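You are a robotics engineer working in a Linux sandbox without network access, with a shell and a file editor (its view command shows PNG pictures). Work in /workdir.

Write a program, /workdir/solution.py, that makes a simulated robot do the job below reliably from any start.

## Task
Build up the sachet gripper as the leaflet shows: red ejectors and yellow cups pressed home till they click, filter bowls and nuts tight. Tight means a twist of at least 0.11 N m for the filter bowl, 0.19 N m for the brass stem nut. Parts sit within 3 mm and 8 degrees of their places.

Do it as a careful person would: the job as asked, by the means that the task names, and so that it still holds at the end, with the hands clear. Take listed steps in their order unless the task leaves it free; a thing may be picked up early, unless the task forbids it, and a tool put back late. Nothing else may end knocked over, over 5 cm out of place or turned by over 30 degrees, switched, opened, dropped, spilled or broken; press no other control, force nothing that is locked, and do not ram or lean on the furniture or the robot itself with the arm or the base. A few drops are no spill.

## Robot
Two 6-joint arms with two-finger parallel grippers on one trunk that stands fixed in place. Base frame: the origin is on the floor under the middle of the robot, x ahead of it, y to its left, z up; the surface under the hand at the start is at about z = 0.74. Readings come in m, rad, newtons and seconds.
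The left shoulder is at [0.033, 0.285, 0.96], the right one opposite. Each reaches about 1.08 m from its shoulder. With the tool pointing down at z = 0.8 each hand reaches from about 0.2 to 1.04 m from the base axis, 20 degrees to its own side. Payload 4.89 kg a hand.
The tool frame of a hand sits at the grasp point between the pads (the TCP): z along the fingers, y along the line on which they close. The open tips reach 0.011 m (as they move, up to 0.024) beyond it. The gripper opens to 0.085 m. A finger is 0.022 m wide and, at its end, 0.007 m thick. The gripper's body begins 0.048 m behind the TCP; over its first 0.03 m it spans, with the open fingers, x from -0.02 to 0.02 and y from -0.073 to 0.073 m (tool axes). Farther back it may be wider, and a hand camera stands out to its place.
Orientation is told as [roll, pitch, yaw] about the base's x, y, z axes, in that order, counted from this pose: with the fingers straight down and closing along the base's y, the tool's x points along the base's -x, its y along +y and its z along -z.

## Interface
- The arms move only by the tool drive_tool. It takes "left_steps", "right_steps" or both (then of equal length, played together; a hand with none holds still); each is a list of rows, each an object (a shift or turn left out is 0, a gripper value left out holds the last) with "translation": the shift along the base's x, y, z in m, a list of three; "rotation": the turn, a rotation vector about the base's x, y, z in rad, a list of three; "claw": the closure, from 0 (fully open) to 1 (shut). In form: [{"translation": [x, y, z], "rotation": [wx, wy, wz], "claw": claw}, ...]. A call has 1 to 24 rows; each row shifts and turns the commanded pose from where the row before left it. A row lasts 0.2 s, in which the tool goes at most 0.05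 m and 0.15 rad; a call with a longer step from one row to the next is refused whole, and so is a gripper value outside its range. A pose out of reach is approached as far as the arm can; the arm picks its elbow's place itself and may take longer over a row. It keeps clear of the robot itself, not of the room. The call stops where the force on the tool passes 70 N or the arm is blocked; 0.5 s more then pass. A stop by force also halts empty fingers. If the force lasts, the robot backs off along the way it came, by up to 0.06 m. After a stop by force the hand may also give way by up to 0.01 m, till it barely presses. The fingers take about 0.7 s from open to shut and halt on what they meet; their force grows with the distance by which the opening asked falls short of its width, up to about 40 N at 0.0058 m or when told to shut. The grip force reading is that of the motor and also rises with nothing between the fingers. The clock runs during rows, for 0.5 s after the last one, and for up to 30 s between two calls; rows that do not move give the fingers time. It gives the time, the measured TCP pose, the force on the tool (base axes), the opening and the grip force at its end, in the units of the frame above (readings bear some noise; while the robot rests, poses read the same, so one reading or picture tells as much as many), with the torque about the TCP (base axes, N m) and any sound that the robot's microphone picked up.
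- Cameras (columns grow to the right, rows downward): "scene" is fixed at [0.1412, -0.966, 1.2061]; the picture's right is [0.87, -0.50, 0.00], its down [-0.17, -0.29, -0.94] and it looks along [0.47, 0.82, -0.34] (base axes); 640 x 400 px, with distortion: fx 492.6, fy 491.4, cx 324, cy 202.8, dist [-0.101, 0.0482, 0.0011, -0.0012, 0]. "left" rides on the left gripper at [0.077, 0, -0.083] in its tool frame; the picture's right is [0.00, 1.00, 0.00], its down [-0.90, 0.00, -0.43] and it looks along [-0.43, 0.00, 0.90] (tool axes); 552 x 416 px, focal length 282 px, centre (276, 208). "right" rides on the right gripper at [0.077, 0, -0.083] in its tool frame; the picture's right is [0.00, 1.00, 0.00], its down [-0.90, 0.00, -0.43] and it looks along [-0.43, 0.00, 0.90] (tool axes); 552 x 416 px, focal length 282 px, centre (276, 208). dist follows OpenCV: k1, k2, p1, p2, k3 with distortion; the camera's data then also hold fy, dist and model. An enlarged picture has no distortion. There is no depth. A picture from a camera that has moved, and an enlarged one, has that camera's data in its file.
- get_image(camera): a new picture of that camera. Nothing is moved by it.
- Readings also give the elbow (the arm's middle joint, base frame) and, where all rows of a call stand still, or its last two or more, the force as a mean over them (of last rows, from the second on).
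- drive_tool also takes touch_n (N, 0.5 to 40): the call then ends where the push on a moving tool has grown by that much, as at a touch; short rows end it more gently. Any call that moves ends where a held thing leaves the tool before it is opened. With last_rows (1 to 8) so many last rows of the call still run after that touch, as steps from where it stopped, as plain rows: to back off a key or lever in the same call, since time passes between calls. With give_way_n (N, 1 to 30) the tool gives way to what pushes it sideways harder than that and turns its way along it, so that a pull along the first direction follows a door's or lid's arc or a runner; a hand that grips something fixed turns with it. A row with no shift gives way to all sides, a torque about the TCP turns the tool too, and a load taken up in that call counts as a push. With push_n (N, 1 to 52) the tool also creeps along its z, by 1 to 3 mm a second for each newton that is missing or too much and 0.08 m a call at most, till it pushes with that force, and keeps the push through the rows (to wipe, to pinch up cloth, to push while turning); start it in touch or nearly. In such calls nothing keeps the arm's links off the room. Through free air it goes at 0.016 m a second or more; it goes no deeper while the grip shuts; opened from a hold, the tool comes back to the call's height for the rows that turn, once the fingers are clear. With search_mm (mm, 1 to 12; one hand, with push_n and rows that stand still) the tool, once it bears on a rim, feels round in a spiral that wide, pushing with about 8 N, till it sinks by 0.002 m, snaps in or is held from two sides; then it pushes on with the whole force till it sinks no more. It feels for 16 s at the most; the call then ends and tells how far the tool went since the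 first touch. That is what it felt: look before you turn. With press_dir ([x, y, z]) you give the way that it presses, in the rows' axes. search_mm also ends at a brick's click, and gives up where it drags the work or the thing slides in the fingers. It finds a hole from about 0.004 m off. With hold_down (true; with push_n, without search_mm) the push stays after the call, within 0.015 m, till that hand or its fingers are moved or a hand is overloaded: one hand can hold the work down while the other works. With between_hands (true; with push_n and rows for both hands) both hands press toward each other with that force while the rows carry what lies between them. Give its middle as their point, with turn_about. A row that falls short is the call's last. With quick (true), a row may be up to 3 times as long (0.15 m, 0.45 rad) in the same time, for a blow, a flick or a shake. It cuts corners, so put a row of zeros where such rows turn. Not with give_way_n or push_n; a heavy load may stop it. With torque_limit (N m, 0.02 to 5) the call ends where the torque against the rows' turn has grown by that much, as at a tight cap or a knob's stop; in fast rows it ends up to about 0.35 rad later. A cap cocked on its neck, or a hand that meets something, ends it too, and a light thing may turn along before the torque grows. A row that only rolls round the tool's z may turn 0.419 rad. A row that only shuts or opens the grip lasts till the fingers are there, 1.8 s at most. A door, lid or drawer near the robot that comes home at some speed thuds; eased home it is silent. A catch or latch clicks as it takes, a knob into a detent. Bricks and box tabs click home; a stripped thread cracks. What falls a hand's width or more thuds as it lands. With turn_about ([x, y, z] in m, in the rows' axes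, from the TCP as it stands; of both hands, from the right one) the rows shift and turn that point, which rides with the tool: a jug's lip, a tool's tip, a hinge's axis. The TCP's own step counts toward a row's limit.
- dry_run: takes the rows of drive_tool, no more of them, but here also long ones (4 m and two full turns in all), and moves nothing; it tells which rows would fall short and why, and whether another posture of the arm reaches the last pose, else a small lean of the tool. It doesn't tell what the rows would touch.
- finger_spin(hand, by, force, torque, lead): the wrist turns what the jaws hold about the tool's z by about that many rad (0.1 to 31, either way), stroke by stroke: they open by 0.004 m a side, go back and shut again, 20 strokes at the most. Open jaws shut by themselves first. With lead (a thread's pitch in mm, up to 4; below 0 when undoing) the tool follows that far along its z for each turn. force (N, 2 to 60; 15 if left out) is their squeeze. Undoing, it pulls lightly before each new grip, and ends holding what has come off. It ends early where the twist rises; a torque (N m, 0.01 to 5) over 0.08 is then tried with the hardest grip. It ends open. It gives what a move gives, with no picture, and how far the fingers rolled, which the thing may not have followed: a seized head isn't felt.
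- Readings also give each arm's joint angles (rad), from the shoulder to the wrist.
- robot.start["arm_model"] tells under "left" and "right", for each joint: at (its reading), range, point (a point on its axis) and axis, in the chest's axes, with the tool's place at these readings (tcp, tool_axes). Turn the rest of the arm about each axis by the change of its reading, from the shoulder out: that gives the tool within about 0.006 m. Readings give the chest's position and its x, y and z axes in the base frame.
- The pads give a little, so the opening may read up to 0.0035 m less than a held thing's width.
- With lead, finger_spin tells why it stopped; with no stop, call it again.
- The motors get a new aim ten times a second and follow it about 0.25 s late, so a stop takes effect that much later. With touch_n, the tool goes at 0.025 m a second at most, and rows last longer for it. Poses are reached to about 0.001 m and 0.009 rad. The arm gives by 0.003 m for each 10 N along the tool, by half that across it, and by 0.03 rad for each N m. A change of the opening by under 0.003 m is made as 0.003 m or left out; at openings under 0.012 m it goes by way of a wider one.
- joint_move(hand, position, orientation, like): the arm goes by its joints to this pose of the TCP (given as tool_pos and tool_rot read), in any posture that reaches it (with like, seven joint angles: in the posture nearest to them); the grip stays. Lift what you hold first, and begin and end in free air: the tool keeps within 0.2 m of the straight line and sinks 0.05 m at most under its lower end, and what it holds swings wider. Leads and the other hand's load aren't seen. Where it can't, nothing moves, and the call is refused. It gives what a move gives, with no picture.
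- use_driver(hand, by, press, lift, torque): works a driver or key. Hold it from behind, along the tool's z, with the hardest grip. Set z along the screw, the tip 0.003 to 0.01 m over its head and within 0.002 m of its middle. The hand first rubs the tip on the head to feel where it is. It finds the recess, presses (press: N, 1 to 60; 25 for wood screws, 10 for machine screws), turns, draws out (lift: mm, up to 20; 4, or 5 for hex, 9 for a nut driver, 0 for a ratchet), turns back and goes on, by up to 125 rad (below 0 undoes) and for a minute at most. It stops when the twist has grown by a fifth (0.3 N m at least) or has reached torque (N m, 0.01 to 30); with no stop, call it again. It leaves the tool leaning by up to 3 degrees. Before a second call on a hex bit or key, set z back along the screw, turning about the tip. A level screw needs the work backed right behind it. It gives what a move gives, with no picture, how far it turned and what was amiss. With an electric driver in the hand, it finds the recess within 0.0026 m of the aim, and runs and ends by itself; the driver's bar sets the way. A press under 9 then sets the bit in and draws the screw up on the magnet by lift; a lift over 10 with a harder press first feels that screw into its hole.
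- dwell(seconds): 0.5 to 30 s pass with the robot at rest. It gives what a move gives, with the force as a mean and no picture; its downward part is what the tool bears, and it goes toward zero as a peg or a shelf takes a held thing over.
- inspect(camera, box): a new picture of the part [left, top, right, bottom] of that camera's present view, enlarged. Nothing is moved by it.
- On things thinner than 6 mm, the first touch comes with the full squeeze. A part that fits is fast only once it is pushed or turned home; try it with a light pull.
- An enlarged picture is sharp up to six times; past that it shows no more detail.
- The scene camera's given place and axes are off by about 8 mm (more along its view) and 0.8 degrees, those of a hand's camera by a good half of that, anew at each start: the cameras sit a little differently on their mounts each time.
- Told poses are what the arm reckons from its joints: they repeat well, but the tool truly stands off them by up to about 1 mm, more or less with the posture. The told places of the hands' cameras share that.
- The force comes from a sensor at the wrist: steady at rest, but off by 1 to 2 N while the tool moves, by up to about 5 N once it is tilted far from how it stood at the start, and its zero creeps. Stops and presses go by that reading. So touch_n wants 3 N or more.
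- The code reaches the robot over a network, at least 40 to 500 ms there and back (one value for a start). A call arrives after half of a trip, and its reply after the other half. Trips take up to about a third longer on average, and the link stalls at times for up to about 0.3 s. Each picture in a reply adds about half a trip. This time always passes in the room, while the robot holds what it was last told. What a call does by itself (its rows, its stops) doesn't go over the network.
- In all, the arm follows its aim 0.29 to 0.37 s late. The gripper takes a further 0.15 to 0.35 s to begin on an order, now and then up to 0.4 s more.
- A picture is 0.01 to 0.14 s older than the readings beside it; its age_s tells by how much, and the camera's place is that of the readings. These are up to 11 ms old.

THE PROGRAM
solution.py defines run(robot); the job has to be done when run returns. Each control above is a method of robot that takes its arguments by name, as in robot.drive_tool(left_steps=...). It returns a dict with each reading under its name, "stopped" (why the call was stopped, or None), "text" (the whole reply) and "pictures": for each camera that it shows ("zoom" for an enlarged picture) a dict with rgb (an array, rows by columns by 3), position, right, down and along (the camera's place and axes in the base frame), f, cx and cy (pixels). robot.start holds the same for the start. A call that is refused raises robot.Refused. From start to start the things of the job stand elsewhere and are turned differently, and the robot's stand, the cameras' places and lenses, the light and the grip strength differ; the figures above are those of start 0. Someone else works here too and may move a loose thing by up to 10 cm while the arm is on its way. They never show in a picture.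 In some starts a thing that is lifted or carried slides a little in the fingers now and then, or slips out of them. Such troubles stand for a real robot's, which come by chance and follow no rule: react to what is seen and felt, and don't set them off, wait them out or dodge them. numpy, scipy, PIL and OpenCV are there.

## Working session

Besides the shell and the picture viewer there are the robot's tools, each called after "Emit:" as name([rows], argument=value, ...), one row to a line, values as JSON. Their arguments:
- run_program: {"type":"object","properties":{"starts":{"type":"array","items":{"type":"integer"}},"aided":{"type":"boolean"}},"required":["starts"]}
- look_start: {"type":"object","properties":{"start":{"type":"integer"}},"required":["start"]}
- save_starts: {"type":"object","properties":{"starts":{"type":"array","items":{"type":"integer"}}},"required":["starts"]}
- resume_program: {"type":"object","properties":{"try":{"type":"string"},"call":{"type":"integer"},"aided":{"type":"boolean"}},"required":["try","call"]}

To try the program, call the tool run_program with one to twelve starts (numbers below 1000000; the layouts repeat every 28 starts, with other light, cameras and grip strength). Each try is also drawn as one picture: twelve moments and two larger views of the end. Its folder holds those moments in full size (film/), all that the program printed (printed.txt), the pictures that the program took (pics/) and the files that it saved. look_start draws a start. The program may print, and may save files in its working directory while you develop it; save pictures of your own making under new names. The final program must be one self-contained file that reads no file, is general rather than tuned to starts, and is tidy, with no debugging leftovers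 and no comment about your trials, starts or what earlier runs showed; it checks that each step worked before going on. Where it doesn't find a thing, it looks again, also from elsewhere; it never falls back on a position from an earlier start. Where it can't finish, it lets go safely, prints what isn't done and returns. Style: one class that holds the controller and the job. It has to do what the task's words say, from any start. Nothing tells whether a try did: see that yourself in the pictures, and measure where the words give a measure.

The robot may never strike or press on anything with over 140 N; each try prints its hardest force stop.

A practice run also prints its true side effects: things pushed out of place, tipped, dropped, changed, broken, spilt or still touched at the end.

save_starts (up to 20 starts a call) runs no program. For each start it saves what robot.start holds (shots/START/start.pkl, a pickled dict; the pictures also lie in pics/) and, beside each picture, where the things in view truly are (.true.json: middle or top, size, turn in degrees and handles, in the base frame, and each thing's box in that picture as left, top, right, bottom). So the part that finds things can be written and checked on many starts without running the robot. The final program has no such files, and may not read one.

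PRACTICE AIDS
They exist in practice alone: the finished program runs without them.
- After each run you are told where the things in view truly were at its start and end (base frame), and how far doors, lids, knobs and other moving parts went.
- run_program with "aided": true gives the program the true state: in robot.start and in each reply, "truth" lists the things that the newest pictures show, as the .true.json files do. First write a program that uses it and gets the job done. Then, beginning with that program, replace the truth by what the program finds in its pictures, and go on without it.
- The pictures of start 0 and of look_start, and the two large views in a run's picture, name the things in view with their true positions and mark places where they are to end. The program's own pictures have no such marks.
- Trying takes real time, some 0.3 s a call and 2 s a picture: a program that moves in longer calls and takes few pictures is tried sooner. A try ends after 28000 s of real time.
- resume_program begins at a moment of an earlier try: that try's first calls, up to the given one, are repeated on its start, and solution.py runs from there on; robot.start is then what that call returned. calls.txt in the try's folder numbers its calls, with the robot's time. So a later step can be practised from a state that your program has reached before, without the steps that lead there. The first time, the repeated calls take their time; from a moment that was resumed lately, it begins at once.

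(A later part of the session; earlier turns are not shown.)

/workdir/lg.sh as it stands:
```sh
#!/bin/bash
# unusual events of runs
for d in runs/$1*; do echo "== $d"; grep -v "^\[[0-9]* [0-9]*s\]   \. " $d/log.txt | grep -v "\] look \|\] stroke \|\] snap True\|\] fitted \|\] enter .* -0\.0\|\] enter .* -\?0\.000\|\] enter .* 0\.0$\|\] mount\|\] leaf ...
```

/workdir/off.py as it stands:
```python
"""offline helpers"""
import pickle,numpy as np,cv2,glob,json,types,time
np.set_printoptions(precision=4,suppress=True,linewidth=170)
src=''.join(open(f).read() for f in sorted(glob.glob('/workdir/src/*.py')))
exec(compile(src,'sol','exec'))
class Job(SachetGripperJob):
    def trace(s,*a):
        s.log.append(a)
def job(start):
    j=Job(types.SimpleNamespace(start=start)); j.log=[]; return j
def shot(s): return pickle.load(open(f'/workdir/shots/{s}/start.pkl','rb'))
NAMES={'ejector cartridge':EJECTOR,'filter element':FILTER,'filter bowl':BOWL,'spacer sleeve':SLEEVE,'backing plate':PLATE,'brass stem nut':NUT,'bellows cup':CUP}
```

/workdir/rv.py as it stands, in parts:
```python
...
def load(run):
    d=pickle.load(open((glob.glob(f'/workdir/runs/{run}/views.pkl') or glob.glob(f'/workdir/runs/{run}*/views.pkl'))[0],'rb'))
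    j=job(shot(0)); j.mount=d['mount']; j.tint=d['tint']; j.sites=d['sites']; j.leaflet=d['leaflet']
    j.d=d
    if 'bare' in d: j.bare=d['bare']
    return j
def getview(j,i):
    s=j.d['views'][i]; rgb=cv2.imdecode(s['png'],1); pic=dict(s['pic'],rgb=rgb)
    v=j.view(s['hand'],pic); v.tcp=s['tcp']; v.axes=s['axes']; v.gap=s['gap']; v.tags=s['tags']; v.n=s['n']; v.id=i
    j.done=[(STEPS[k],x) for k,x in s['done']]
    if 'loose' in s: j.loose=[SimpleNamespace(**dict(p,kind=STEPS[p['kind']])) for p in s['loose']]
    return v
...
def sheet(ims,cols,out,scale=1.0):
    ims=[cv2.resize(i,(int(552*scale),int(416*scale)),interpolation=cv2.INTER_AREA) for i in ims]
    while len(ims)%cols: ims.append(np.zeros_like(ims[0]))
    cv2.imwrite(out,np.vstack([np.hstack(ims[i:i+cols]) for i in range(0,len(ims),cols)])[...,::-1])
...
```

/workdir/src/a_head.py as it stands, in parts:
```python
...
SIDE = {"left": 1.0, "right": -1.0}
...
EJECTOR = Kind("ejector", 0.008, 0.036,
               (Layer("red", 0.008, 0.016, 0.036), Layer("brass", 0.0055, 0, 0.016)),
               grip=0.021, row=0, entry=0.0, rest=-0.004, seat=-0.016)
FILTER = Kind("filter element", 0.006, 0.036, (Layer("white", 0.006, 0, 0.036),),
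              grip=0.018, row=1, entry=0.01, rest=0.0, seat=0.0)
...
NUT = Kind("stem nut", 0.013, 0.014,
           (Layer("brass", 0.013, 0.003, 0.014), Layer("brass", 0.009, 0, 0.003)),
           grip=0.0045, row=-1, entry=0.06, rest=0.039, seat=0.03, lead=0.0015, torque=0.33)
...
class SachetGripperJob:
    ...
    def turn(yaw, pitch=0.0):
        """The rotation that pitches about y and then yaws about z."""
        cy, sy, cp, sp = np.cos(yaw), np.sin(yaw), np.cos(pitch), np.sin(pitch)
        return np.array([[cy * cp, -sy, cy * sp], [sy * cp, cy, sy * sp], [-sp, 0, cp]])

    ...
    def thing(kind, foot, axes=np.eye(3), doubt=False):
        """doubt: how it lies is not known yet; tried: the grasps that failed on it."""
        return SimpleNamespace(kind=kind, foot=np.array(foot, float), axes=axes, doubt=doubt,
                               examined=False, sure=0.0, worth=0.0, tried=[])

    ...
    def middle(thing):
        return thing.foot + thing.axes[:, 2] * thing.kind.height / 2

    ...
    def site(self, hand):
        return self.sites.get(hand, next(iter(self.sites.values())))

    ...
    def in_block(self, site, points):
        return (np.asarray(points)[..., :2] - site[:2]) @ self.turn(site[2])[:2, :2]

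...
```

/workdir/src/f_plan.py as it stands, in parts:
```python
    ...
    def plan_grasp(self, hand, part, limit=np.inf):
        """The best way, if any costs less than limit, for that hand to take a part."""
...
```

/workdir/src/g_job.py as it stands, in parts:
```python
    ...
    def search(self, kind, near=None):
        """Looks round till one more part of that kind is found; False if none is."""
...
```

```bash
cd /workdir; awk -F'[][ ]' '$2>=836 && $2<=970' runs/015_start113/log.txt | grep -v "   \. " | cut -c1-290; awk -F'[][ ]' '$2>=1030 && $2<=1170' runs/015_start113/log.txt | grep -v "   \. " | cut -c1-290
```

```text
[839 1762s] DROP carry 2/4 at [ 0.4866 -0.1341  0.9136] stem nut: [ 0.692 -0.143  0.747]/0 [ 0.535 -0.139  0.747]/0
[839 1762s] dropped 
[844 1771s] guesses 200
[846 1776s] guesses 201
[849 1785s] guesses 202
[851 1790s] guesses 203
[854 1798s] guesses 204
[856 1801s] guesses 205
[858 1805s] guesses 206
[861 1811s] guesses 207 {kind=stem nut foot=[ 0.5301 -0.1537  0.746 ] doubt=True sure=0.1963}
[867 1819s] locate stem nut 0.2092 0.9576 -0.9499
[869 1827s] guesses 211 {kind=stem nut foot=[ 0.536  -0.1506  0.746 ] doubt=True sure=0.2845}
[871 1833s] guesses 212
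[873 1836s] guesses 213 {kind=stem nut foot=[ 0.5357 -0.1489  0.746 ] doubt=True sure=0.4215}
[875 1840s] guesses 214
[877 1842s] guesses 215
[881 1852s] guesses 216
[883 1856s] guesses 217
[887 1865s] guesses 218
[889 1869s] guesses 219
[891 1872s] guesses 220
[893 1876s] guesses 221
[896 1885s] guesses 222
[898 1888s] guesses 223 {kind=stem nut foot=[ 0.5383 -0.1501  0.746 ] doubt=True sure=0.4428}
[900 1895s] guesses 224 {kind=stem nut foot=[ 1.    -0.278  0.746] doubt=True sure=0.3759}
[906 1906s] locate stem nut 0.0 0.0 0.0
[909 1917s] guesses 228
[911 1920s] guesses 229
[913 1923s] guesses 230
[916 1931s] guesses 231
[918 1934s] guesses 232
[920 1937s] grasp right {kind=stem nut foot=[ 0.6506 -0.2315  0.74  ] doubt=False sure=1.0} {cost=0.0003 yaw=-1.5708 pitch=0.0 lean=None gap=0.044}
[923 1946s] look v234 {kind=stem nut foot=[ 0.6504 -0.2328  0.74  ] quality=1.0 shown=1 cover=0.9131 spill=0.0} [-0.0002 -0.0013  0.    ]
[930 1959s] enter stem nut -0.0005
[933 1969s] stroke 5.71 37.7
[936 1979s] stroke 11.42 37.7
[939 1990s] stroke 17.13 37.7
[942 2002s] stroke 22.83 37.7
[945 2013s] stroke 28.54 37.7
[948 2025s] stroke 34.24 37.7
[951 2036s] stroke 38.46 37.7
[957 2045s] fitted v235 {kind=stem nut foot=[ 0.4861 -0.1344  0.825 ] quality=0.5167 shown=1 cover=0.6755 spill=0.0} [-0.0001 -0.0005  0.    ]
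[959 2047s] grasp right {kind=stem nut foot=[ 0.6923 -0.1423  0.74  ] doubt=False sure=1.0} {cost=0.0011 yaw=0.3491 pitch=0.0 lean=None gap=0.044}
[962 2056s] look v237 {kind=stem nut foot=[ 0.6926 -0.1418  0.74  ] quality=1.0 shown=1 cover=0.9069 spill=0.0} [0.0003 0.0005 0.    ]
[966 2062s] DROP lift 1/5 at [ 0.6929 -0.1418  0.8847] stem nut: [ 0.692 -0.143  0.747]/0
[966 2062s] dropped 
[1035 2226s] locate stem nut 0.2066 0.9712 -0.9644
[1037 2233s] guesses 253 {kind=stem nut foot=[ 0.5369 -0.1513  0.746 ] doubt=True sure=0.259}
[1039 2239s] guesses 254
[1041 2242s] guesses 255 {kind=stem nut foot=[ 0.5361 -0.15    0.746 ] doubt=True sure=0.4097}
[1043 2246s] guesses 256
[1045 2248s] guesses 257
[1049 2258s] guesses 258
[1051 2261s] guesses 259
[1055 2271s] guesses 260
[1057 2275s] guesses 261
[1059 2278s] guesses 262
[1061 2281s] guesses 263
[1064 2290s] guesses 264
[1066 2293s] guesses 265 {kind=stem nut foot=[ 0.5366 -0.1381  0.74  ] doubt=True sure=0.5094} {kind=stem nut foot=[ 0.5388 -0.1512  0.746 ] doubt=True sure=0.3932}
[1072 2301s] locate stem nut 0.1678 0.9841 -0.9884
[1074 2308s] guesses 269 {kind=stem nut foot=[ 1.0012 -0.2769  0.746 ] doubt=True sure=0.3294}
[1080 2319s] locate stem nut 0.0 0.0 -1.0
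[1083 2331s] guesses 273
[1085 2334s] guesses 274
[1087 2337s] guesses 275
[1090 2344s] guesses 276
[1092 2347s] guesses 277
[1094 2351s] guesses 278
[1097 2359s] guesses 279
[1099 2362s] guesses 280
[1101 2366s] guesses 281
[1104 2372s] guesses 282 {kind=stem nut foot=[ 0.5291 -0.1525  0.746 ] doubt=True sure=0.1626}
[1110 2380s] locate stem nut 0.188 0.9689 -0.9432
[1112 2388s] guesses 286 {kind=stem nut foot=[ 0.5368 -0.151   0.746 ] doubt=True sure=0.2684}
[1114 2394s] guesses 287
[1116 2397s] guesses 288 {kind=stem nut foot=[ 0.5361 -0.1495  0.746 ] doubt=True sure=0.445}
[1118 2401s] guesses 289
[1120 2403s] guesses 290
[1124 2413s] guesses 291
[1126 2416s] guesses 292
[1130 2426s] guesses 293
[1132 2429s] guesses 294
[1134 2432s] guesses 295
[1136 2435s] guesses 296
[1139 2444s] guesses 297
[1141 2447s] guesses 298 {kind=stem nut foot=[ 0.536  -0.1377  0.74  ] doubt=True sure=0.5822} {kind=stem nut foot=[ 0.5408 -0.152   0.746 ] doubt=True sure=0.3226}
[1147 2456s] locate stem nut 0.1624 0.9817 -0.9633
[1149 2463s] guesses 302 {kind=stem nut foot=[ 0.9996 -0.2773  0.746 ] doubt=True sure=0.2946}
[1155 2474s] locate stem nut 0.0 0.0 0.0
[1158 2485s] guesses 306
[1160 2488s] guesses 307
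[1162 2491s] guesses 308
[1165 2498s] guesses 309
[1167 2502s] guesses 310
[1167 2502s] FAIL no further stem nut was found stem nut: [ 0.486 -0.05   0.832]/0
[1170 2509s] grasp right {kind=cup foot=[ 0.6318 -0.311   0.74  ] doubt=False sure=1.0} {cost=0.0005 yaw=-0.8727 pitch=0.0 lean=None gap=0.046}
```

```bash
cd /workdir; awk -F'[][ ]' '$2>=120 && $2<=322' runs/015_start123/log.txt | grep -v "   \. " | cut -c1-330; grep "mount" runs/015_start123/log.txt
```

```text
[124 240s] DROP carry 4/4 at [ 0.769  -0.0145  0.9269] filter element: [0.614 0.005 0.758]/0 [ 0.747 -0.016  0.75 ]/105 [ 0.533 -0.09   0.758]/0
[124 240s] dropped 
[128 251s] guesses 32 {kind=filter element foot=[ 0.5194 -0.1023  0.74  ] doubt=True sure=0.5478} {kind=filter element foot=[ 0.953  -0.2442  0.74  ] doubt=True sure=0.4677} {kind=filter element foot=[ 0.7504 -0.1986  0.783 ] doubt=True sure=0.6563} {kind=filter element foot=[ 0.7137 -0.2011  0.783 ] doubt=True sure=0.2918}
[134 265s] locate filter element -0.0304 -1.0 -1.0
[140 278s] locate filter element 4.2416 1.0 0.9203
[146 291s] locate filter element 0.8816 0.4422 -0.6764
[146 291s] examined {kind=filter element foot=[ 0.7756 -0.2031  0.7955] doubt=False sure=1.0} [-0.9995  0.0306  0.    ]
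[148 296s] grasp right {kind=filter element foot=[0.6138 0.0059 0.74  ] doubt=False sure=0.6796} {cost=0.0 yaw=2.2689 pitch=0.0 lean=None gap=0.03}
[151 305s] look v43 {kind=filter element foot=[0.6139 0.0063 0.74  ] quality=0.8363 shown=1 cover=0.5106 spill=0.0} [0.0001 0.0004 0.    ]
[158 320s] enter filter element 0.0
[161 323s] fitted v44 {kind=filter element foot=[ 0.7704 -0.014   0.795 ] quality=0.7165 shown=1 cover=0.4487 spill=0.3441} [0.0007 0.0003 0.    ]
[163 326s] grasp right {kind=filter element foot=[ 0.5323 -0.0896  0.74  ] doubt=False sure=0.7075} {cost=0.0008 yaw=2.2689 pitch=0.0 lean=None gap=0.03}
[166 334s] look v46 {kind=filter element foot=[ 0.533  -0.0892  0.74  ] quality=0.8596 shown=1 cover=0.5799 spill=0.0} [0.0007 0.0005 0.    ]
[168 339s] SLIDE [ 0.0017  0.     -0.0024]
[173 350s] enter filter element 0.0114
[175 354s] enter filter element 0.002
[178 357s] fitted v47 {kind=filter element foot=[ 0.7695 -0.099   0.795 ] quality=0.7165 shown=1 cover=0.4104 spill=0.0} [-0.0001  0.0002  0.    ]
[185 371s] locate filter element 0.4557 0.3856 -0.7015
[187 377s] guesses 51 {kind=filter element foot=[ 1.0252 -0.3762  0.728 ] doubt=True sure=0.4716} {kind=filter element foot=[ 0.7539 -0.2029  0.783 ] doubt=True sure=0.1917} {kind=filter element foot=[0.773  0.2419 0.728 ] doubt=True sure=0.1725} {kind=filter element foot=[0.7814 0.002  0.783 ] doubt=True sure=0.1513}
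[193 391s] locate filter element 3.5922 0.9841 0.8519
[199 404s] locate filter element 0.771 0.4267 -0.6747
[199 404s] examined {kind=filter element foot=[ 0.7409 -0.2023  0.7953] doubt=False sure=1.0} [ 0.9999 -0.0118  0.    ]
[205 417s] locate filter element 0.8114 0.5862 -0.5636
[205 417s] examined {kind=filter element foot=[ 0.7584 -0.2037  0.7915] doubt=False sure=1.0} [-0.7629  0.3297  0.5561]
[207 422s] grasp right {kind=filter element foot=[ 0.7584 -0.2037  0.7915] doubt=False sure=1.0} {cost=13.3554 yaw=-0.4079 pitch=-0.58 lean=0.4011 gap=0.021}
[223 454s] locate filter element 1.6278 0.6867 -0.335
[223 454s] examined {kind=filter element foot=[ 0.7665 -0.2021  0.7952] doubt=False sure=1.0} [-0.9999  0.0171  0.    ]
[229 467s] locate filter element 0.5991 0.4676 -0.3958
[235 479s] locate filter element 0.3396 0.4171 -0.8169
[235 479s] examined {kind=filter element foot=[ 0.7586 -0.2052  0.7897] doubt=False sure=1.0} [-0.7303  0.3961  0.5566]
[237 483s] grasp right {kind=filter element foot=[ 0.7586 -0.2052  0.7897] doubt=False sure=1.0} {cost=16.6931 yaw=2.6446 pitch=0.2 lean=0.7903 gap=0.03}
[251 509s] locate filter element 0.5674 0.4586 -0.6566
[251 509s] examined {kind=filter element foot=[ 0.7589 -0.2046  0.7906] doubt=False sure=1.0} [-0.758   0.34    0.5566]
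[254 521s] grasp right {kind=filter element foot=[ 0.7589 -0.2046  0.7906] doubt=False sure=1.0} {cost=20.8283 yaw=2.72 pitch=0.2 lean=0.7903 gap=0.03}
[268 547s] locate filter element 0.1905 0.206 -0.7931
[270 552s] guesses 82 {kind=filter element foot=[ 1.0243 -0.3765  0.728 ] doubt=True sure=0.4233} {kind=filter element foot=[ 0.756  -0.2032  0.783 ] doubt=True sure=0.2864} {kind=filter element foot=[0.7664 0.242  0.728 ] doubt=True sure=0.1903}
[276 566s] locate filter element 3.4679 0.9851 0.7957
[282 580s] locate filter element 0.4047 0.3402 -0.7771
[289 602s] locate filter element 0.0 0.0 -1.0
[291 607s] guesses 92 {kind=filter element foot=[0.7466 0.0006 0.728 ] doubt=True sure=0.1294}
[297 616s] locate filter element 0.0 0.0 -1.0
[299 623s] guesses 96 {kind=filter element foot=[0.4393 0.5048 0.728 ] doubt=True sure=0.6214}
[305 636s] locate filter element 2.9695 0.8309 0.5112
[307 644s] guesses 100 {kind=filter element foot=[ 0.7749 -0.1606  0.783 ] doubt=True sure=0.381} {kind=filter element foot=[ 0.7531 -0.2041  0.783 ] doubt=True sure=0.1451}
[314 663s] locate filter element 0.6667 0.5376 -0.6498
[320 676s] locate filter element 0.7277 0.5433 -0.6073
[320 676s] examined {kind=filter element foot=[ 0.7581 -0.2038  0.7912] doubt=False sure=1.0} [-0.7756  0.3268  0.5401]
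[320 676s] FAIL rounds filter element: [ 0.77  -0.015  0.813]/0 [ 0.77  -0.1    0.813]/0
[34 48s] mount right [-0.0054 -0.0005 -0.0049 -0.0053 -0.0095  0.0051  0.0009  0.7276 -0.0992 -0.0009] 0.8691 59
[59 90s] mount left [ 0.0007  0.0049 -0.007  -0.0027 -0.0051  0.0051 -0.0003  0.7276 -0.1    -0.0024] 0.5565 41
[345 756s]   . l n=14 {'torque_limit': 0.08} p=[0.7699, -0.0151, 0.8532] r=[-0.004, 0.002, 0.948] F=[-0.8, 0.2, 0.6] Mz=-0.13 g=0.0287/12.8 stopped in row 5 (left hand): the torque grew by the amount asked; the commanded pose is now the measured one
[348 762s]   . l n=24 {'torque_limit': 0.22} p=[0.7697, -0.0152, 0.8532] r=[-0.002, 0.0, 2.306] F=[0.0, -1.1, 1.2] Mz=-0.18 g=0.0287/37.6 stopped in row 4 (left hand): the torque grew by the amount asked; the commanded pose is now the measured one
[374 831s]   . l n=14 {'torque_limit': 0.08} p=[0.7699, -0.0999, 0.8524] r=[-0.007, 0.003, 0.838] F=[-1.4, 0.9, -0.2] Mz=-0.04 g=0.0287/13.2 stopped in row 6 (left hand): the torque grew by the amount asked; the commanded pose is now the measured one
[377 837s]   . l n=24 {'torque_limit': 0.22} p=[0.7697, -0.1001, 0.8524] r=[-0.005, 0.004, 1.883] F=[-1.3, 0.6, 0.4] Mz=-0.19 g=0.0287/37.7 stopped in row 10 (left hand): the torque grew by the amount asked; the commanded pose is now the measured one
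[405 920s]   . r n=14 {'torque_limit': 0.08} p=[0.7698, -0.1842, 0.8531] r=[-0.002, -0.002, 1.421] F=[-1.1, -0.7, 1.1] Mz=0.05 g=0.0287/14.7 stopped in row 6 (right hand): the torque grew by the amount asked; the commanded pose is now the measured one
[408 926s]   . r n=24 {'torque_limit': 0.22} p=[0.7695, -0.1842, 0.8524] r=[0.0, -0.002, 2.395] F=[-0.6, 0.2, -0.6] Mz=-0.16 g=0.0287/37.2 stopped in row 11 (right hand): the torque grew by the amount asked; the commanded pose is now the measured one
[558 1302s]   . r n=14 {'torque_limit': 0.08} p=[0.6855, -0.0994, 0.8534] r=[0.0, 0.004, -0.818] F=[0.0, 0.1, -0.7] Mz=0.09 g=0.0248/15.3 stopped in row 12 (right hand): the torque grew by the amount asked; the commanded pose is now the measured one
[561 1310s]   . r n=24 {'torque_limit': 0.33} p=[0.686, -0.0995, 0.8535] r=[-0.002, 0.007, 0.218] F=[-0.3, -0.6, -0.7] Mz=-0.09 g=0.0248/37.6 stopped in row 9 (right hand): the torque grew by the amount asked; the commanded pose is now the measured one
[616 1456s]   . r n=14 {'torque_limit': 0.08} p=[0.6856, -0.0142, 0.8552] r=[-0.005, 0.004, -0.513] F=[-2.3, -0.5, 0.4] Mz=0.06 g=0.0252/10.3 stopped in row 11 (right hand): the torque grew by the amount asked; the commanded pose is now the measured one
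[619 1463s]   . r n=24 {'torque_limit': 0.33} p=[0.6863, -0.0143, 0.8537] r=[-0.002, -0.005, 0.12] F=[-0.7, -1.2, -0.2] Mz=-0.14 g=0.0248/37.7 stopped in row 16 (right hand): the torque grew by the amount asked; the commanded pose is now the measured one
[698 1679s]   . r n=14 {'torque_limit': 0.08} p=[0.6853, -0.1835, 0.8539] r=[-0.004, 0.007, -1.162] F=[-1.4, -0.5, -0.8] Mz=0.05 g=0.0252/10.4 stopped in row 13 (right hand): the torque grew by the amount asked; the commanded pose is now the measured one
[701 1686s]   . r n=24 {'torque_limit': 0.33} p=[0.6856, -0.1845, 0.8538] r=[-0.002, -0.002, 0.047] F=[-0.4, 0.2, -0.6] Mz=-0.16 g=0.0248/37.7 stopped in row 6 (right hand): the torque grew by the amount asked; the commanded pose is now the measured one
```

```bash
cd /workdir; python3 rv.py 015_start123 4 0.7 32 39 40 41 36 37 92 93 94 95 91 100
```

```text
(no output)
```

View /workdir/pics/m.png

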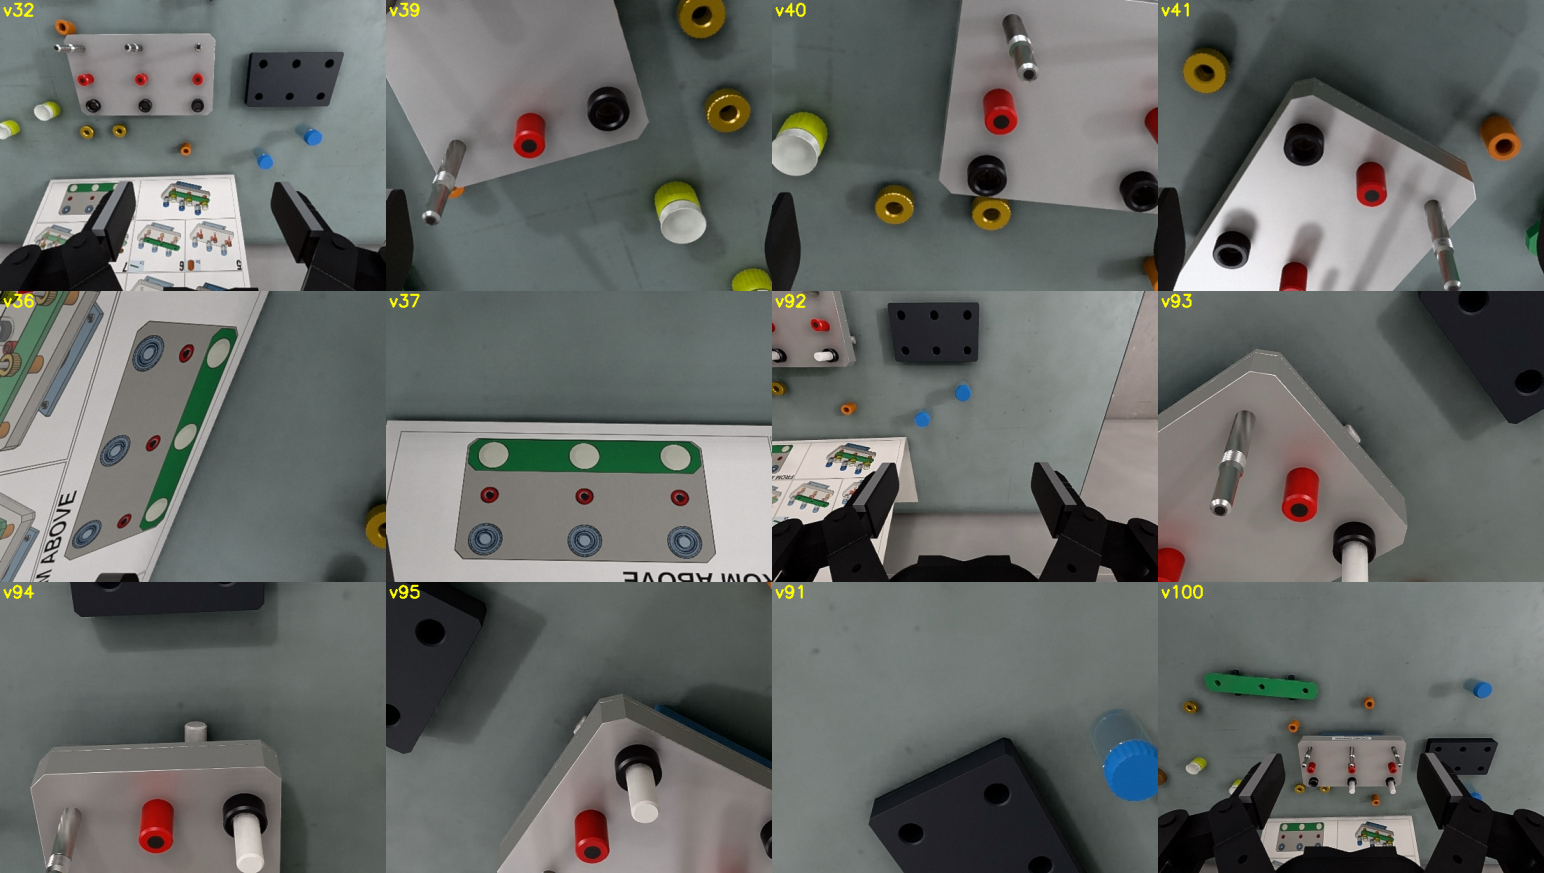

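```bash
cd /workdir; grep -h -A1 "\] locate" runs/015*/log.txt runs/014*/log.txt | grep -v "^--" | python3 -c "
import sys,re
L=sys.stdin.read().split('\n')
seen=set()
for a,b in zip(L,L[1:]):
    m=re.search(r'locate ([a-z ]+) (\S+) (\S+) (\S+)',a)
    if m:
        s,i,r=map(float,m.groups()[1:])
        ok=not(s<0.25 or i<0.4 or r>-0.3)
        if (ok and i-r<1.62) or (not ok and i-r>1.0): print(a[:70].ljust(72), 'OK' if ok else '--', round(i-r,2), b[b.find('foot'):b.find('foot')+32] if 'examined' in b else '')
"; cat t16.py
```

```text
[335 614s] locate filter bowl 0.193 0.4564 -0.7812                       -- 1.24 
[213 388s] locate filter element 1.0293 0.5863 -0.9975                   OK 1.58 foot=[0.6952 0.238  0.74  ] doub
[867 1819s] locate stem nut 0.2092 0.9576 -0.9499                        -- 1.91 
[1035 2226s] locate stem nut 0.2066 0.9712 -0.9644                       -- 1.94 
[1072 2301s] locate stem nut 0.1678 0.9841 -0.9884                       -- 1.97 
[1110 2380s] locate stem nut 0.188 0.9689 -0.9432                        -- 1.91 
[1147 2456s] locate stem nut 0.1624 0.9817 -0.9633                       -- 1.95 
[149 299s] locate filter element 0.4163 0.4122 -0.7066                   OK 1.12 
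[155 312s] locate filter element 0.2482 0.5985 -0.919                    -- 1.52 
[169 344s] locate filter element 0.2663 0.1869 -0.9145                   -- 1.1 
[178 367s] locate filter element 0.7263 0.3804 -0.8683                   -- 1.25 
[190 393s] locate filter element 0.6112 0.3571 -0.8993                   -- 1.26 
[234 500s] locate filter element 0.1498 0.8106 -0.9959                   -- 1.81 
[246 527s] locate filter element 0.6157 0.3486 -0.8313                   -- 1.18 
[255 550s] locate filter element 0.8698 0.4794 -0.7031                   OK 1.18 
[261 563s] locate filter element 0.9483 0.4896 -0.7112                   OK 1.2 foot=[ 0.6519 -0.0746  0.7999] d
[280 603s] locate filter element 0.9649 0.5047 -0.6998                   OK 1.2 foot=[ 0.6536 -0.0743  0.7994] d
[200 400s] locate filter element 1.5727 0.9538 -0.4534                   OK 1.41 
[206 412s] locate filter element 2.6197 0.9441 -0.4174                   OK 1.36 foot=[0.5463 0.0531 0.7955] doub
[223 452s] locate filter element 0.7384 0.4413 -0.7866                   OK 1.23 
[229 465s] locate filter element 0.5186 0.4556 -0.3574                   OK 0.81 foot=[0.5823 0.0514 0.794 ] doub
[552 1214s] locate backing plate 11.6665 0.9912 -0.6027                  OK 1.59 foot=[ 0.468  -0.3084  0.752 ] d
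[206 430s] locate filter element 0.8795 0.5244 -1.0                      OK 1.52 foot=[ 0.3816 -0.0168  0.74  ] d
[199 347s] locate ejector 0.025 0.0682 -0.9363                           -- 1.0 
[208 446s] locate filter element 1.1699 0.6516 -0.9604                   OK 1.61 foot=[0.7561 0.0709 0.74  ] doub
[242 526s] locate filter element 0.001 1.0 -1.0                          -- 2.0 
[270 599s] locate filter element 0.2033 0.9527 -0.7596                   -- 1.71 
[277 620s] locate filter element 0.6267 0.4791 -0.3814                   OK 0.86 
[283 633s] locate filter element 1.1279 0.8354 -0.2389                   -- 1.07 
[297 664s] locate filter element 1.1368 0.5333 -0.9432                   OK 1.48 foot=[ 0.6314 -0.3187  0.795 ] d
[146 291s] locate filter element 0.8816 0.4422 -0.6764                   OK 1.12 foot=[ 0.7756 -0.2031  0.7955] d
[185 371s] locate filter element 0.4557 0.3856 -0.7015                   -- 1.09 
[199 404s] locate filter element 0.771 0.4267 -0.6747                    OK 1.1 foot=[ 0.7409 -0.2023  0.7953] d
[205 417s] locate filter element 0.8114 0.5862 -0.5636                   OK 1.15 foot=[ 0.7584 -0.2037  0.7915] d
[223 454s] locate filter element 1.6278 0.6867 -0.335                    OK 1.02 foot=[ 0.7665 -0.2021  0.7952] d
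[229 467s] locate filter element 0.5991 0.4676 -0.3958                   OK 0.86 
[235 479s] locate filter element 0.3396 0.4171 -0.8169                   OK 1.23 foot=[ 0.7586 -0.2052  0.7897] d
[251 509s] locate filter element 0.5674 0.4586 -0.6566                   OK 1.12 foot=[ 0.7589 -0.2046  0.7906] d
[282 580s] locate filter element 0.4047 0.3402 -0.7771                   -- 1.12 
[314 663s] locate filter element 0.6667 0.5376 -0.6498                   OK 1.19 
[320 676s] locate filter element 0.7277 0.5433 -0.6073                   OK 1.15 foot=[ 0.7581 -0.2038  0.7912] d
from rv import *
import sys
from multiprocessing import Pool
S=list(drops(sys.argv[1] if len(sys.argv)>1 else '013'))
def one(n):
    j,s,r=S[n]; kind=STEPS[r['kind']]; t=r['truth']; c=np.array(t['centre'])
    views=[getview(j,r['first']+k) for k in (2,3,4)]
    j.loose=[j.thing(STEPS[k],f,a) for k,f,a in r['loose']]
    rng=np.random.default_rng(n); g=j.thing(kind,c+rng.normal(0,0.012,3)-UP*kind.height/2,doubt=True)
    t0=time.time(); res=j.locate(views,g); foot,axes=res or (c,np.eye(3)); q=np.round(j.log[-1][2:],2); j.bare[:]=True; j.dbg='REJECTED' if res is None else ''
    for k in (0,1):
        v=getview(j,r['first']+k); st=j.strays(v,kind); j.dbg+=' | '+' '.join(f'{np.linalg.norm((j.middle(x)-c)[:2])*1e3:.0f}({x.sure:.2f})' for x in st[:6])
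    p=j.thing(kind,foot,axes)
    tilt=np.degrees(np.arccos(np.clip(axes[2,2],-1,1))); 
    ims=[crop(j,v,c,0.13 if kind is PLATE else 0.036,140,draw(j,v,[j.prism(*l[1:],kind.length)@axes.T+foot for l in kind.layers])) for v in views]
    cv2.putText(ims[0],str(n),(2,14),0,0.5,(255,255,0))
    return f"{n:2d} {kind.name[-7:]:8s} err {((j.middle(p)-c)*1e3).round(1)} tilt {tilt:.0f}/{t['tilt']} q {q} {time.time()-t0:.1f}s {j.dbg}",ims,r['kind']
with Pool(2) as P: R=P.map(one,range(len(S)))
R.sort(key=lambda r:r[2])
for l,_,_ in R: print(l)
tiles([i for _,ims,_ in R for i in ims],12)
```

```bash
cd /workdir; cat off.py; cat > t22.py <<'E'
from rv import *
import sys
def case(run,n):
    j=load(run); i=max(k for k,s in enumerate(j.d['views']) if s['n']<=n); getview(j,i); return j,i
def mk(j,kind,foot,axis):
    axis=np.array(axis,float); axes=j.turn(np.arctan2(axis[1],axis[0]),np.arccos(axis[2]/np.linalg.norm(axis)))
    p=j.thing(kind,foot,axes); p.examined=True; p.sure=1; j.loose.append(p); return p
CASES=[('015_start118',199,EJECTOR,[0.5327,-0.2298,0.7559],[-0.8603,-0.4564,-0.2273]),
('015_start118',790,NUT,[0.5489,-0.2829,0.808],[0.997,0.0777,0]),
('015_start114',836,NUT,[0.6237,0.011,0.795],[0,0,1]),
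('015_start112',291,FILTER,[0.6603,-0.1453,0.801],[-0.7911,0.6117,0]),
('015_start113',867,NUT,[0.535,-0.139,0.74],[0,0,1]),
]
if __name__=='__main__':
    T=[]
    for run,n,kind,foot,axis in CASES:
        j,i=case(run,n); 
        for k in (2,1,0):
            v=getview(j,i-k); T.append(v.picture['rgb'])
        p=mk(j,kind,foot,axis)
        print(run,kind.name,j.in_block(j.site('right'),j.middle(p)),[j.plan_grasp(h,p) for h in SIDE])
    sheet(T,6,'pics/m.png',0.55)
E
python3 t22.py
```

```text
"""offline helpers"""
import pickle,numpy as np,cv2,glob,json,types,time
np.set_printoptions(precision=4,suppress=True,linewidth=170)
src=''.join(open(f).read() for f in sorted(glob.glob('/workdir/src/*.py')))
exec(compile(src,'sol','exec'))
class Job(SachetGripperJob):
    def trace(s,*a):
        s.log.append(a)
def job(start):
    j=Job(types.SimpleNamespace(start=start)); j.log=[]; return j
def shot(s): return pickle.load(open(f'/workdir/shots/{s}/start.pkl','rb'))
NAMES={'ejector cartridge':EJECTOR,'filter element':FILTER,'filter bowl':BOWL,'spacer sleeve':SLEEVE,'backing plate':PLATE,'brass stem nut':NUT,'bellows cup':CUP}
015_start118 ejector [-0.0608 -0.0379] [None, None]
015_start118 stem nut [-0.0221 -0.0823] [None, None]
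015_start114 stem nut [-0.0043  0.0609] [None, None]
015_start112 filter element [0.0181 0.0158] [None, None]
015_start113 stem nut [ 0.0068 -0.09  ] [None, None]
```

View /workdir/pics/m.png

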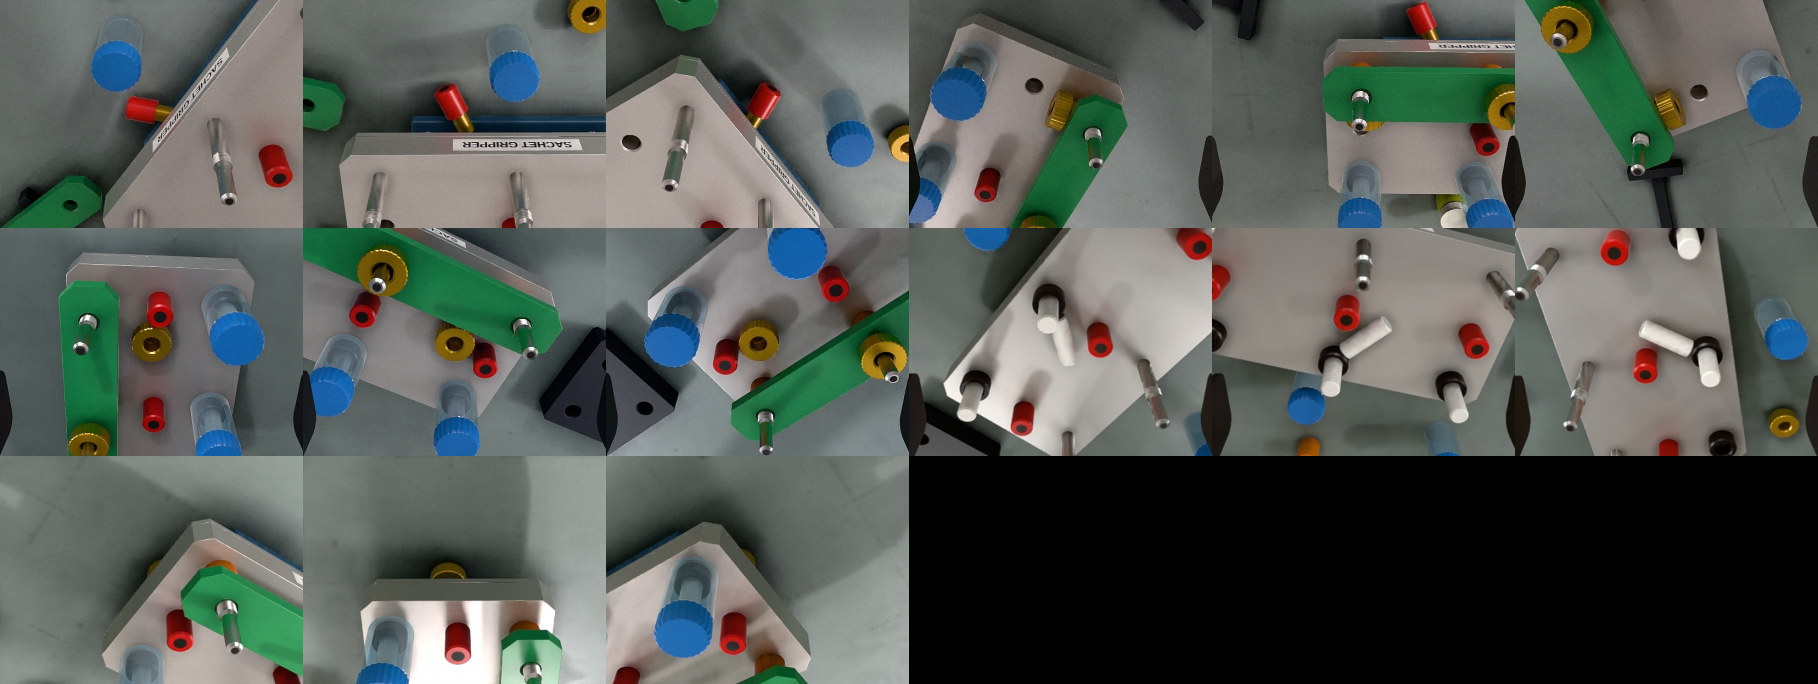

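```bash
cd /workdir; grep -H "out of reach" runs/01[45]*/log.txt | sed 's/runs\///; s/\/log.txt//; s/F=.*as the arm can//' | cut -c1-220 | head -50; ./lg.sh 015_start116 200 | grep "DROP\|FAIL"
```

```text
015_start113:[121 198s]   . l n=8 {'touch_n': 6} p=[0.2222, 0.1685, 0.7794] r=[0.002, -0.574, 0.307] : row 7 (row 7: the arm would meet the robot's body; short by 0.006 m and 0.0 rad)
015_start113:[138 230s]   . l n=2 {'touch_n': 8} p=[0.1521, 0.1306, 0.9122] r=[0.012, 0.96, -2.819] : row 1 (row 1: the arm would meet the robot's body; short by 0.045 m and 0.017 rad)
015_start113:[140 231s]   . l n=18 {'touch_n': 6} p=[0.2125, 0.1503, 0.7998] r=[-0.009, 0.983, -2.829] : row 15 (row 15: the arm would meet the robot's body; short by 0.009 m and 0.0 rad)
015_start113:[635 1360s]   . l n=7 {'touch_n': 6} p=[0.2165, 0.0138, 0.7791] r=[0.002, -0.576, -1.58] : row 7 (row 7: the arm would meet the robot's body; short by 0.01 m and 0.0 rad)
015_start113:[654 1395s]   . l n=7 {'touch_n': 6} p=[0.2145, -0.0376, 0.7847] r=[0.0, -0.58, 1.527] : row 6 (row 6: the arm would meet the robot's body; short by 0.01 m and 0.0 rad)
015_start113:[670 1424s]   . l n=8  p=[0.2116, -0.1114, 0.9154] r=[0.002, 0.533, -1.621] : row 5 (row 5: the arm would meet the other arm; short by 0.0 m and 0.087 rad)
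015_start113:[671 1426s]   . l n=4  p=[0.2116, -0.1114, 0.9156] r=[0.002, 0.533, -1.621] : row 1 (row 1: the arm would meet the other arm; short by 0.0 m and 0.122 rad)
015_start113:[672 1427s]   . l n=4  p=[0.2116, -0.1114, 0.9156] r=[0.002, 0.533, -1.621] : row 1 (row 1: the arm would meet the other arm; short by 0.007 m and 0.122 rad)
015_start113:[685 1452s]   . l n=3 {'touch_n': 6} p=[0.2158, -0.0127, 0.7707] r=[0.002, 0.007, 1.529] : row 3 (row 3: the arm would meet the robot's body; short by 0.004 m and 0.0 rad)
015_start113:[715 1519s]   . l n=4  p=[0.2678, -0.0459, 0.7738] r=[0.009, 0.988, -1.562] : row 1 (row 1: the arm would meet the other arm; short by 0.009 m and 0.0 rad)
015_start113:[716 1520s]   . l n=3  p=[0.2679, -0.0457, 0.7749] r=[0.009, 0.988, -1.562] : row 1 (row 1: the arm would meet the other arm; short by 0.046 m and 0.0 rad)
015_start113:[717 1521s]   . l n=4  p=[0.2679, -0.0457, 0.7748] r=[0.009, 0.988, -1.562] : row 1 (row 1: the arm would meet the other arm; short by 0.037 m and 0.017 rad)
015_start113:[773 1634s]   . r n=7 {'touch_n': 6} p=[0.2054, -0.041, 0.7902] r=[0.003, -0.583, -0.804] : row 5 (row 5: the arm would meet the robot's body; short by 0.006 m and 0.0 rad)
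015_start117:[152 334s]   . r n=2  p=[0.7961, -0.3505, 0.8559] r=[0.012, 0.984, -0.779] : row 1 (row 1: joint 3 at its end (1 is at the shoulder); short by 0.012 m and 0.0 rad)
015_start117:[153 335s]   . r n=2  p=[0.7952, -0.3506, 0.8668] r=[0.012, 0.984, -0.779] : row 1 (row 1: joint 3 at its end (1 is at the shoulder); short by 0.023 m and 0.017 rad)
015_start118:[148 298s]   . l n=8  p=[0.3698, -0.3077, 0.9229] r=[-0.002, 0.537, -2.749] : row 5 (row 5: the arm would meet the other arm; short by 0.0 m and 0.07 rad)
015_start118:[149 300s]   . l n=4  p=[0.3698, -0.3077, 0.9227] r=[-0.002, 0.537, -2.749] : row 1 (row 1: the arm would meet the other arm; short by 0.0 m and 0.105 rad)
015_start118:[150 301s]   . l n=4 {'touch_n': 6} p=[0.3698, -0.3077, 0.9227] r=[-0.002, 0.537, -2.749] : row 1 (row 1: the arm would meet the other arm; short by 0.037 m and 0.105 rad)
015_start119:[464 935s]   . l n=2  p=[0.237, 0.0091, 0.8202] r=[-0.005, 0.985, -1.962] : row 1 (row 1: the arm would meet the other arm; short by 0.046 m and 0.0 rad)
015_start119:[465 936s]   . l n=3  p=[0.237, 0.0091, 0.8201] r=[-0.005, 0.985, -1.962] : row 1 (row 1: the arm would meet the other arm; short by 0.035 m and 0.0 rad)
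015_start119:[601 1210s]   . r n=2 {'touch_n': 8} p=[0.2764, -0.0774, 0.83] r=[0.002, -0.578, 1.037] : row 2 (row 2: the arm would meet the robot's body; short by 0.004 m and 0.0 rad)
015_start120:[207 423s]   . r n=3  p=[0.5703, 0.1068, 0.8146] r=[0.009, 0.982, 0.002] : row 3 (row 3: joint 3 at its end (1 is at the shoulder); short by 0.012 m and 0.0 rad)
015_start120:[208 425s]   . r n=3  p=[0.568, 0.1055, 0.8366] r=[0.009, 0.982, 0.002] : row 1 (row 1: joint 3 at its end (1 is at the shoulder); short by 0.012 m and 0.0 rad)
015_start120:[209 426s]   . r n=2  p=[0.5665, 0.1047, 0.8587] r=[0.01, 0.981, 0.003] : row 1 (row 1: joint 3 at its end (1 is at the shoulder); short by 0.023 m and 0.017 rad)
015_start121:[462 1104s]   . r n=4  p=[0.6997, 0.0144, 0.8081] r=[-0.007, 0.988, 1.574] : row 4 (row 4: joint 3 at its end (1 is at the shoulder); short by 0.022 m and 0.0 rad)
015_start121:[463 1106s]   . r n=3  p=[0.6978, 0.0123, 0.8441] r=[-0.009, 0.988, 1.574] : row 2 (row 2: joint 3 at its end (1 is at the shoulder); short by 0.036 m and 0.0 rad)
015_start121:[464 1108s]   . r n=3  p=[0.6961, 0.0106, 0.8659] r=[-0.009, 0.988, 1.573] : row 1 (row 1: joint 3 at its end (1 is at the shoulder); short by 0.012 m and 0.017 rad)
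015_start123:[492 1124s]   . r n=4  p=[0.73, -0.2999, 0.8024] r=[-0.002, 0.988, 0.0] : row 3 (row 3: joint 3 at its end (1 is at the shoulder); short by 0.008 m and 0.0 rad)
015_start123:[493 1126s]   . r n=3  p=[0.7283, -0.3003, 0.8278] r=[-0.002, 0.984, 0.0] : row 1 (row 1: joint 3 at its end (1 is at the shoulder); short by 0.013 m and 0.0 rad)
015_start123:[494 1127s]   . r n=3  p=[0.7261, -0.3006, 0.8493] r=[-0.002, 0.983, 0.0] : row 1 (row 1: joint 3 at its end (1 is at the shoulder); short by 0.011 m and 0.0 rad)
015_start123:[777 1855s]   . r n=2  p=[0.8321, -0.3063, 0.8551] r=[-0.009, 0.988, 1.182] : row 1 (row 1: joint 3 at its end (1 is at the shoulder); short by 0.012 m and 0.0 rad)
015_start123:[778 1856s]   . r n=2  p=[0.83, -0.3066, 0.8776] r=[-0.008, 0.986, 1.183] : row 1 (row 1: joint 3 at its end (1 is at the shoulder); short by 0.012 m and 0.017 rad)
015_start123:[816 1945s]   . r n=4  p=[0.7995, -0.352, 0.8017] r=[0.005, 0.99, -0.777] : row 3 (row 3: joint 3 at its end (1 is at the shoulder); short by 0.008 m and 0.0 rad)
015_start123:[817 1947s]   . r n=3  p=[0.7978, -0.352, 0.8301] r=[-0.004, 0.983, -0.782] : row 1 (row 1: joint 3 at its end (1 is at the shoulder); short by 0.01 m and 0.0 rad)
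015_start123:[818 1948s]   . r n=2  p=[0.7955, -0.3519, 0.8539] r=[-0.002, 0.981, -0.782] : row 1 (row 1: joint 3 at its end (1 is at the shoulder); short by 0.024 m and 0.0 rad)
[69 93s] DROP carry 1/3 at [ 0.6275 -0.1001  0.9297] ejector: [ 0.577 -0.054  0.813]/0 [ 0.539 -0.13   0.758]/0 [0.696 0.361 0.758]/0
[89 131s] DROP carry 1/8 at [ 0.6032 -0.0768  0.9306] ejector: [ 0.19  -0.209  0.008]/91 [ 0.539 -0.13   0.758]/0 [0.696 0.361 0.758]/0
[306 588s] FAIL no further ejector was found ejector: [ 0.628 -0.1    0.797]/0 [ 0.628 -0.015  0.797]/0
[429 857s] DROP carry 0/6 at [0.5992 0.0973 0.9412] filter bowl: [ 0.711 -0.026  0.765]/0 [ 0.67  -0.185  0.82 ]/0 [0.488 0.269 0.755]/90
[544 1153s] DROP carry 0/8 at [0.565  0.1959 0.9149] spacer sleeve: [0.744 0.139 0.751]/0 [ 0.586 -0.1    0.806]/0 [0.557 0.282 0.751]/0
[598 1255s] DROP carry 3/6 at [ 0.5859 -0.0998  0.9081] backing plate: [ 0.585 -0.113  0.859]/0
[679 1432s] DROP descent 1/1 at [ 0.5857 -0.0999  0.888 ] stem nut: [ 0.586 -0.185  0.832]/0 [ 0.586 -0.1    0.841]/0 [ 0.734 -0.111  0.747]/0
```

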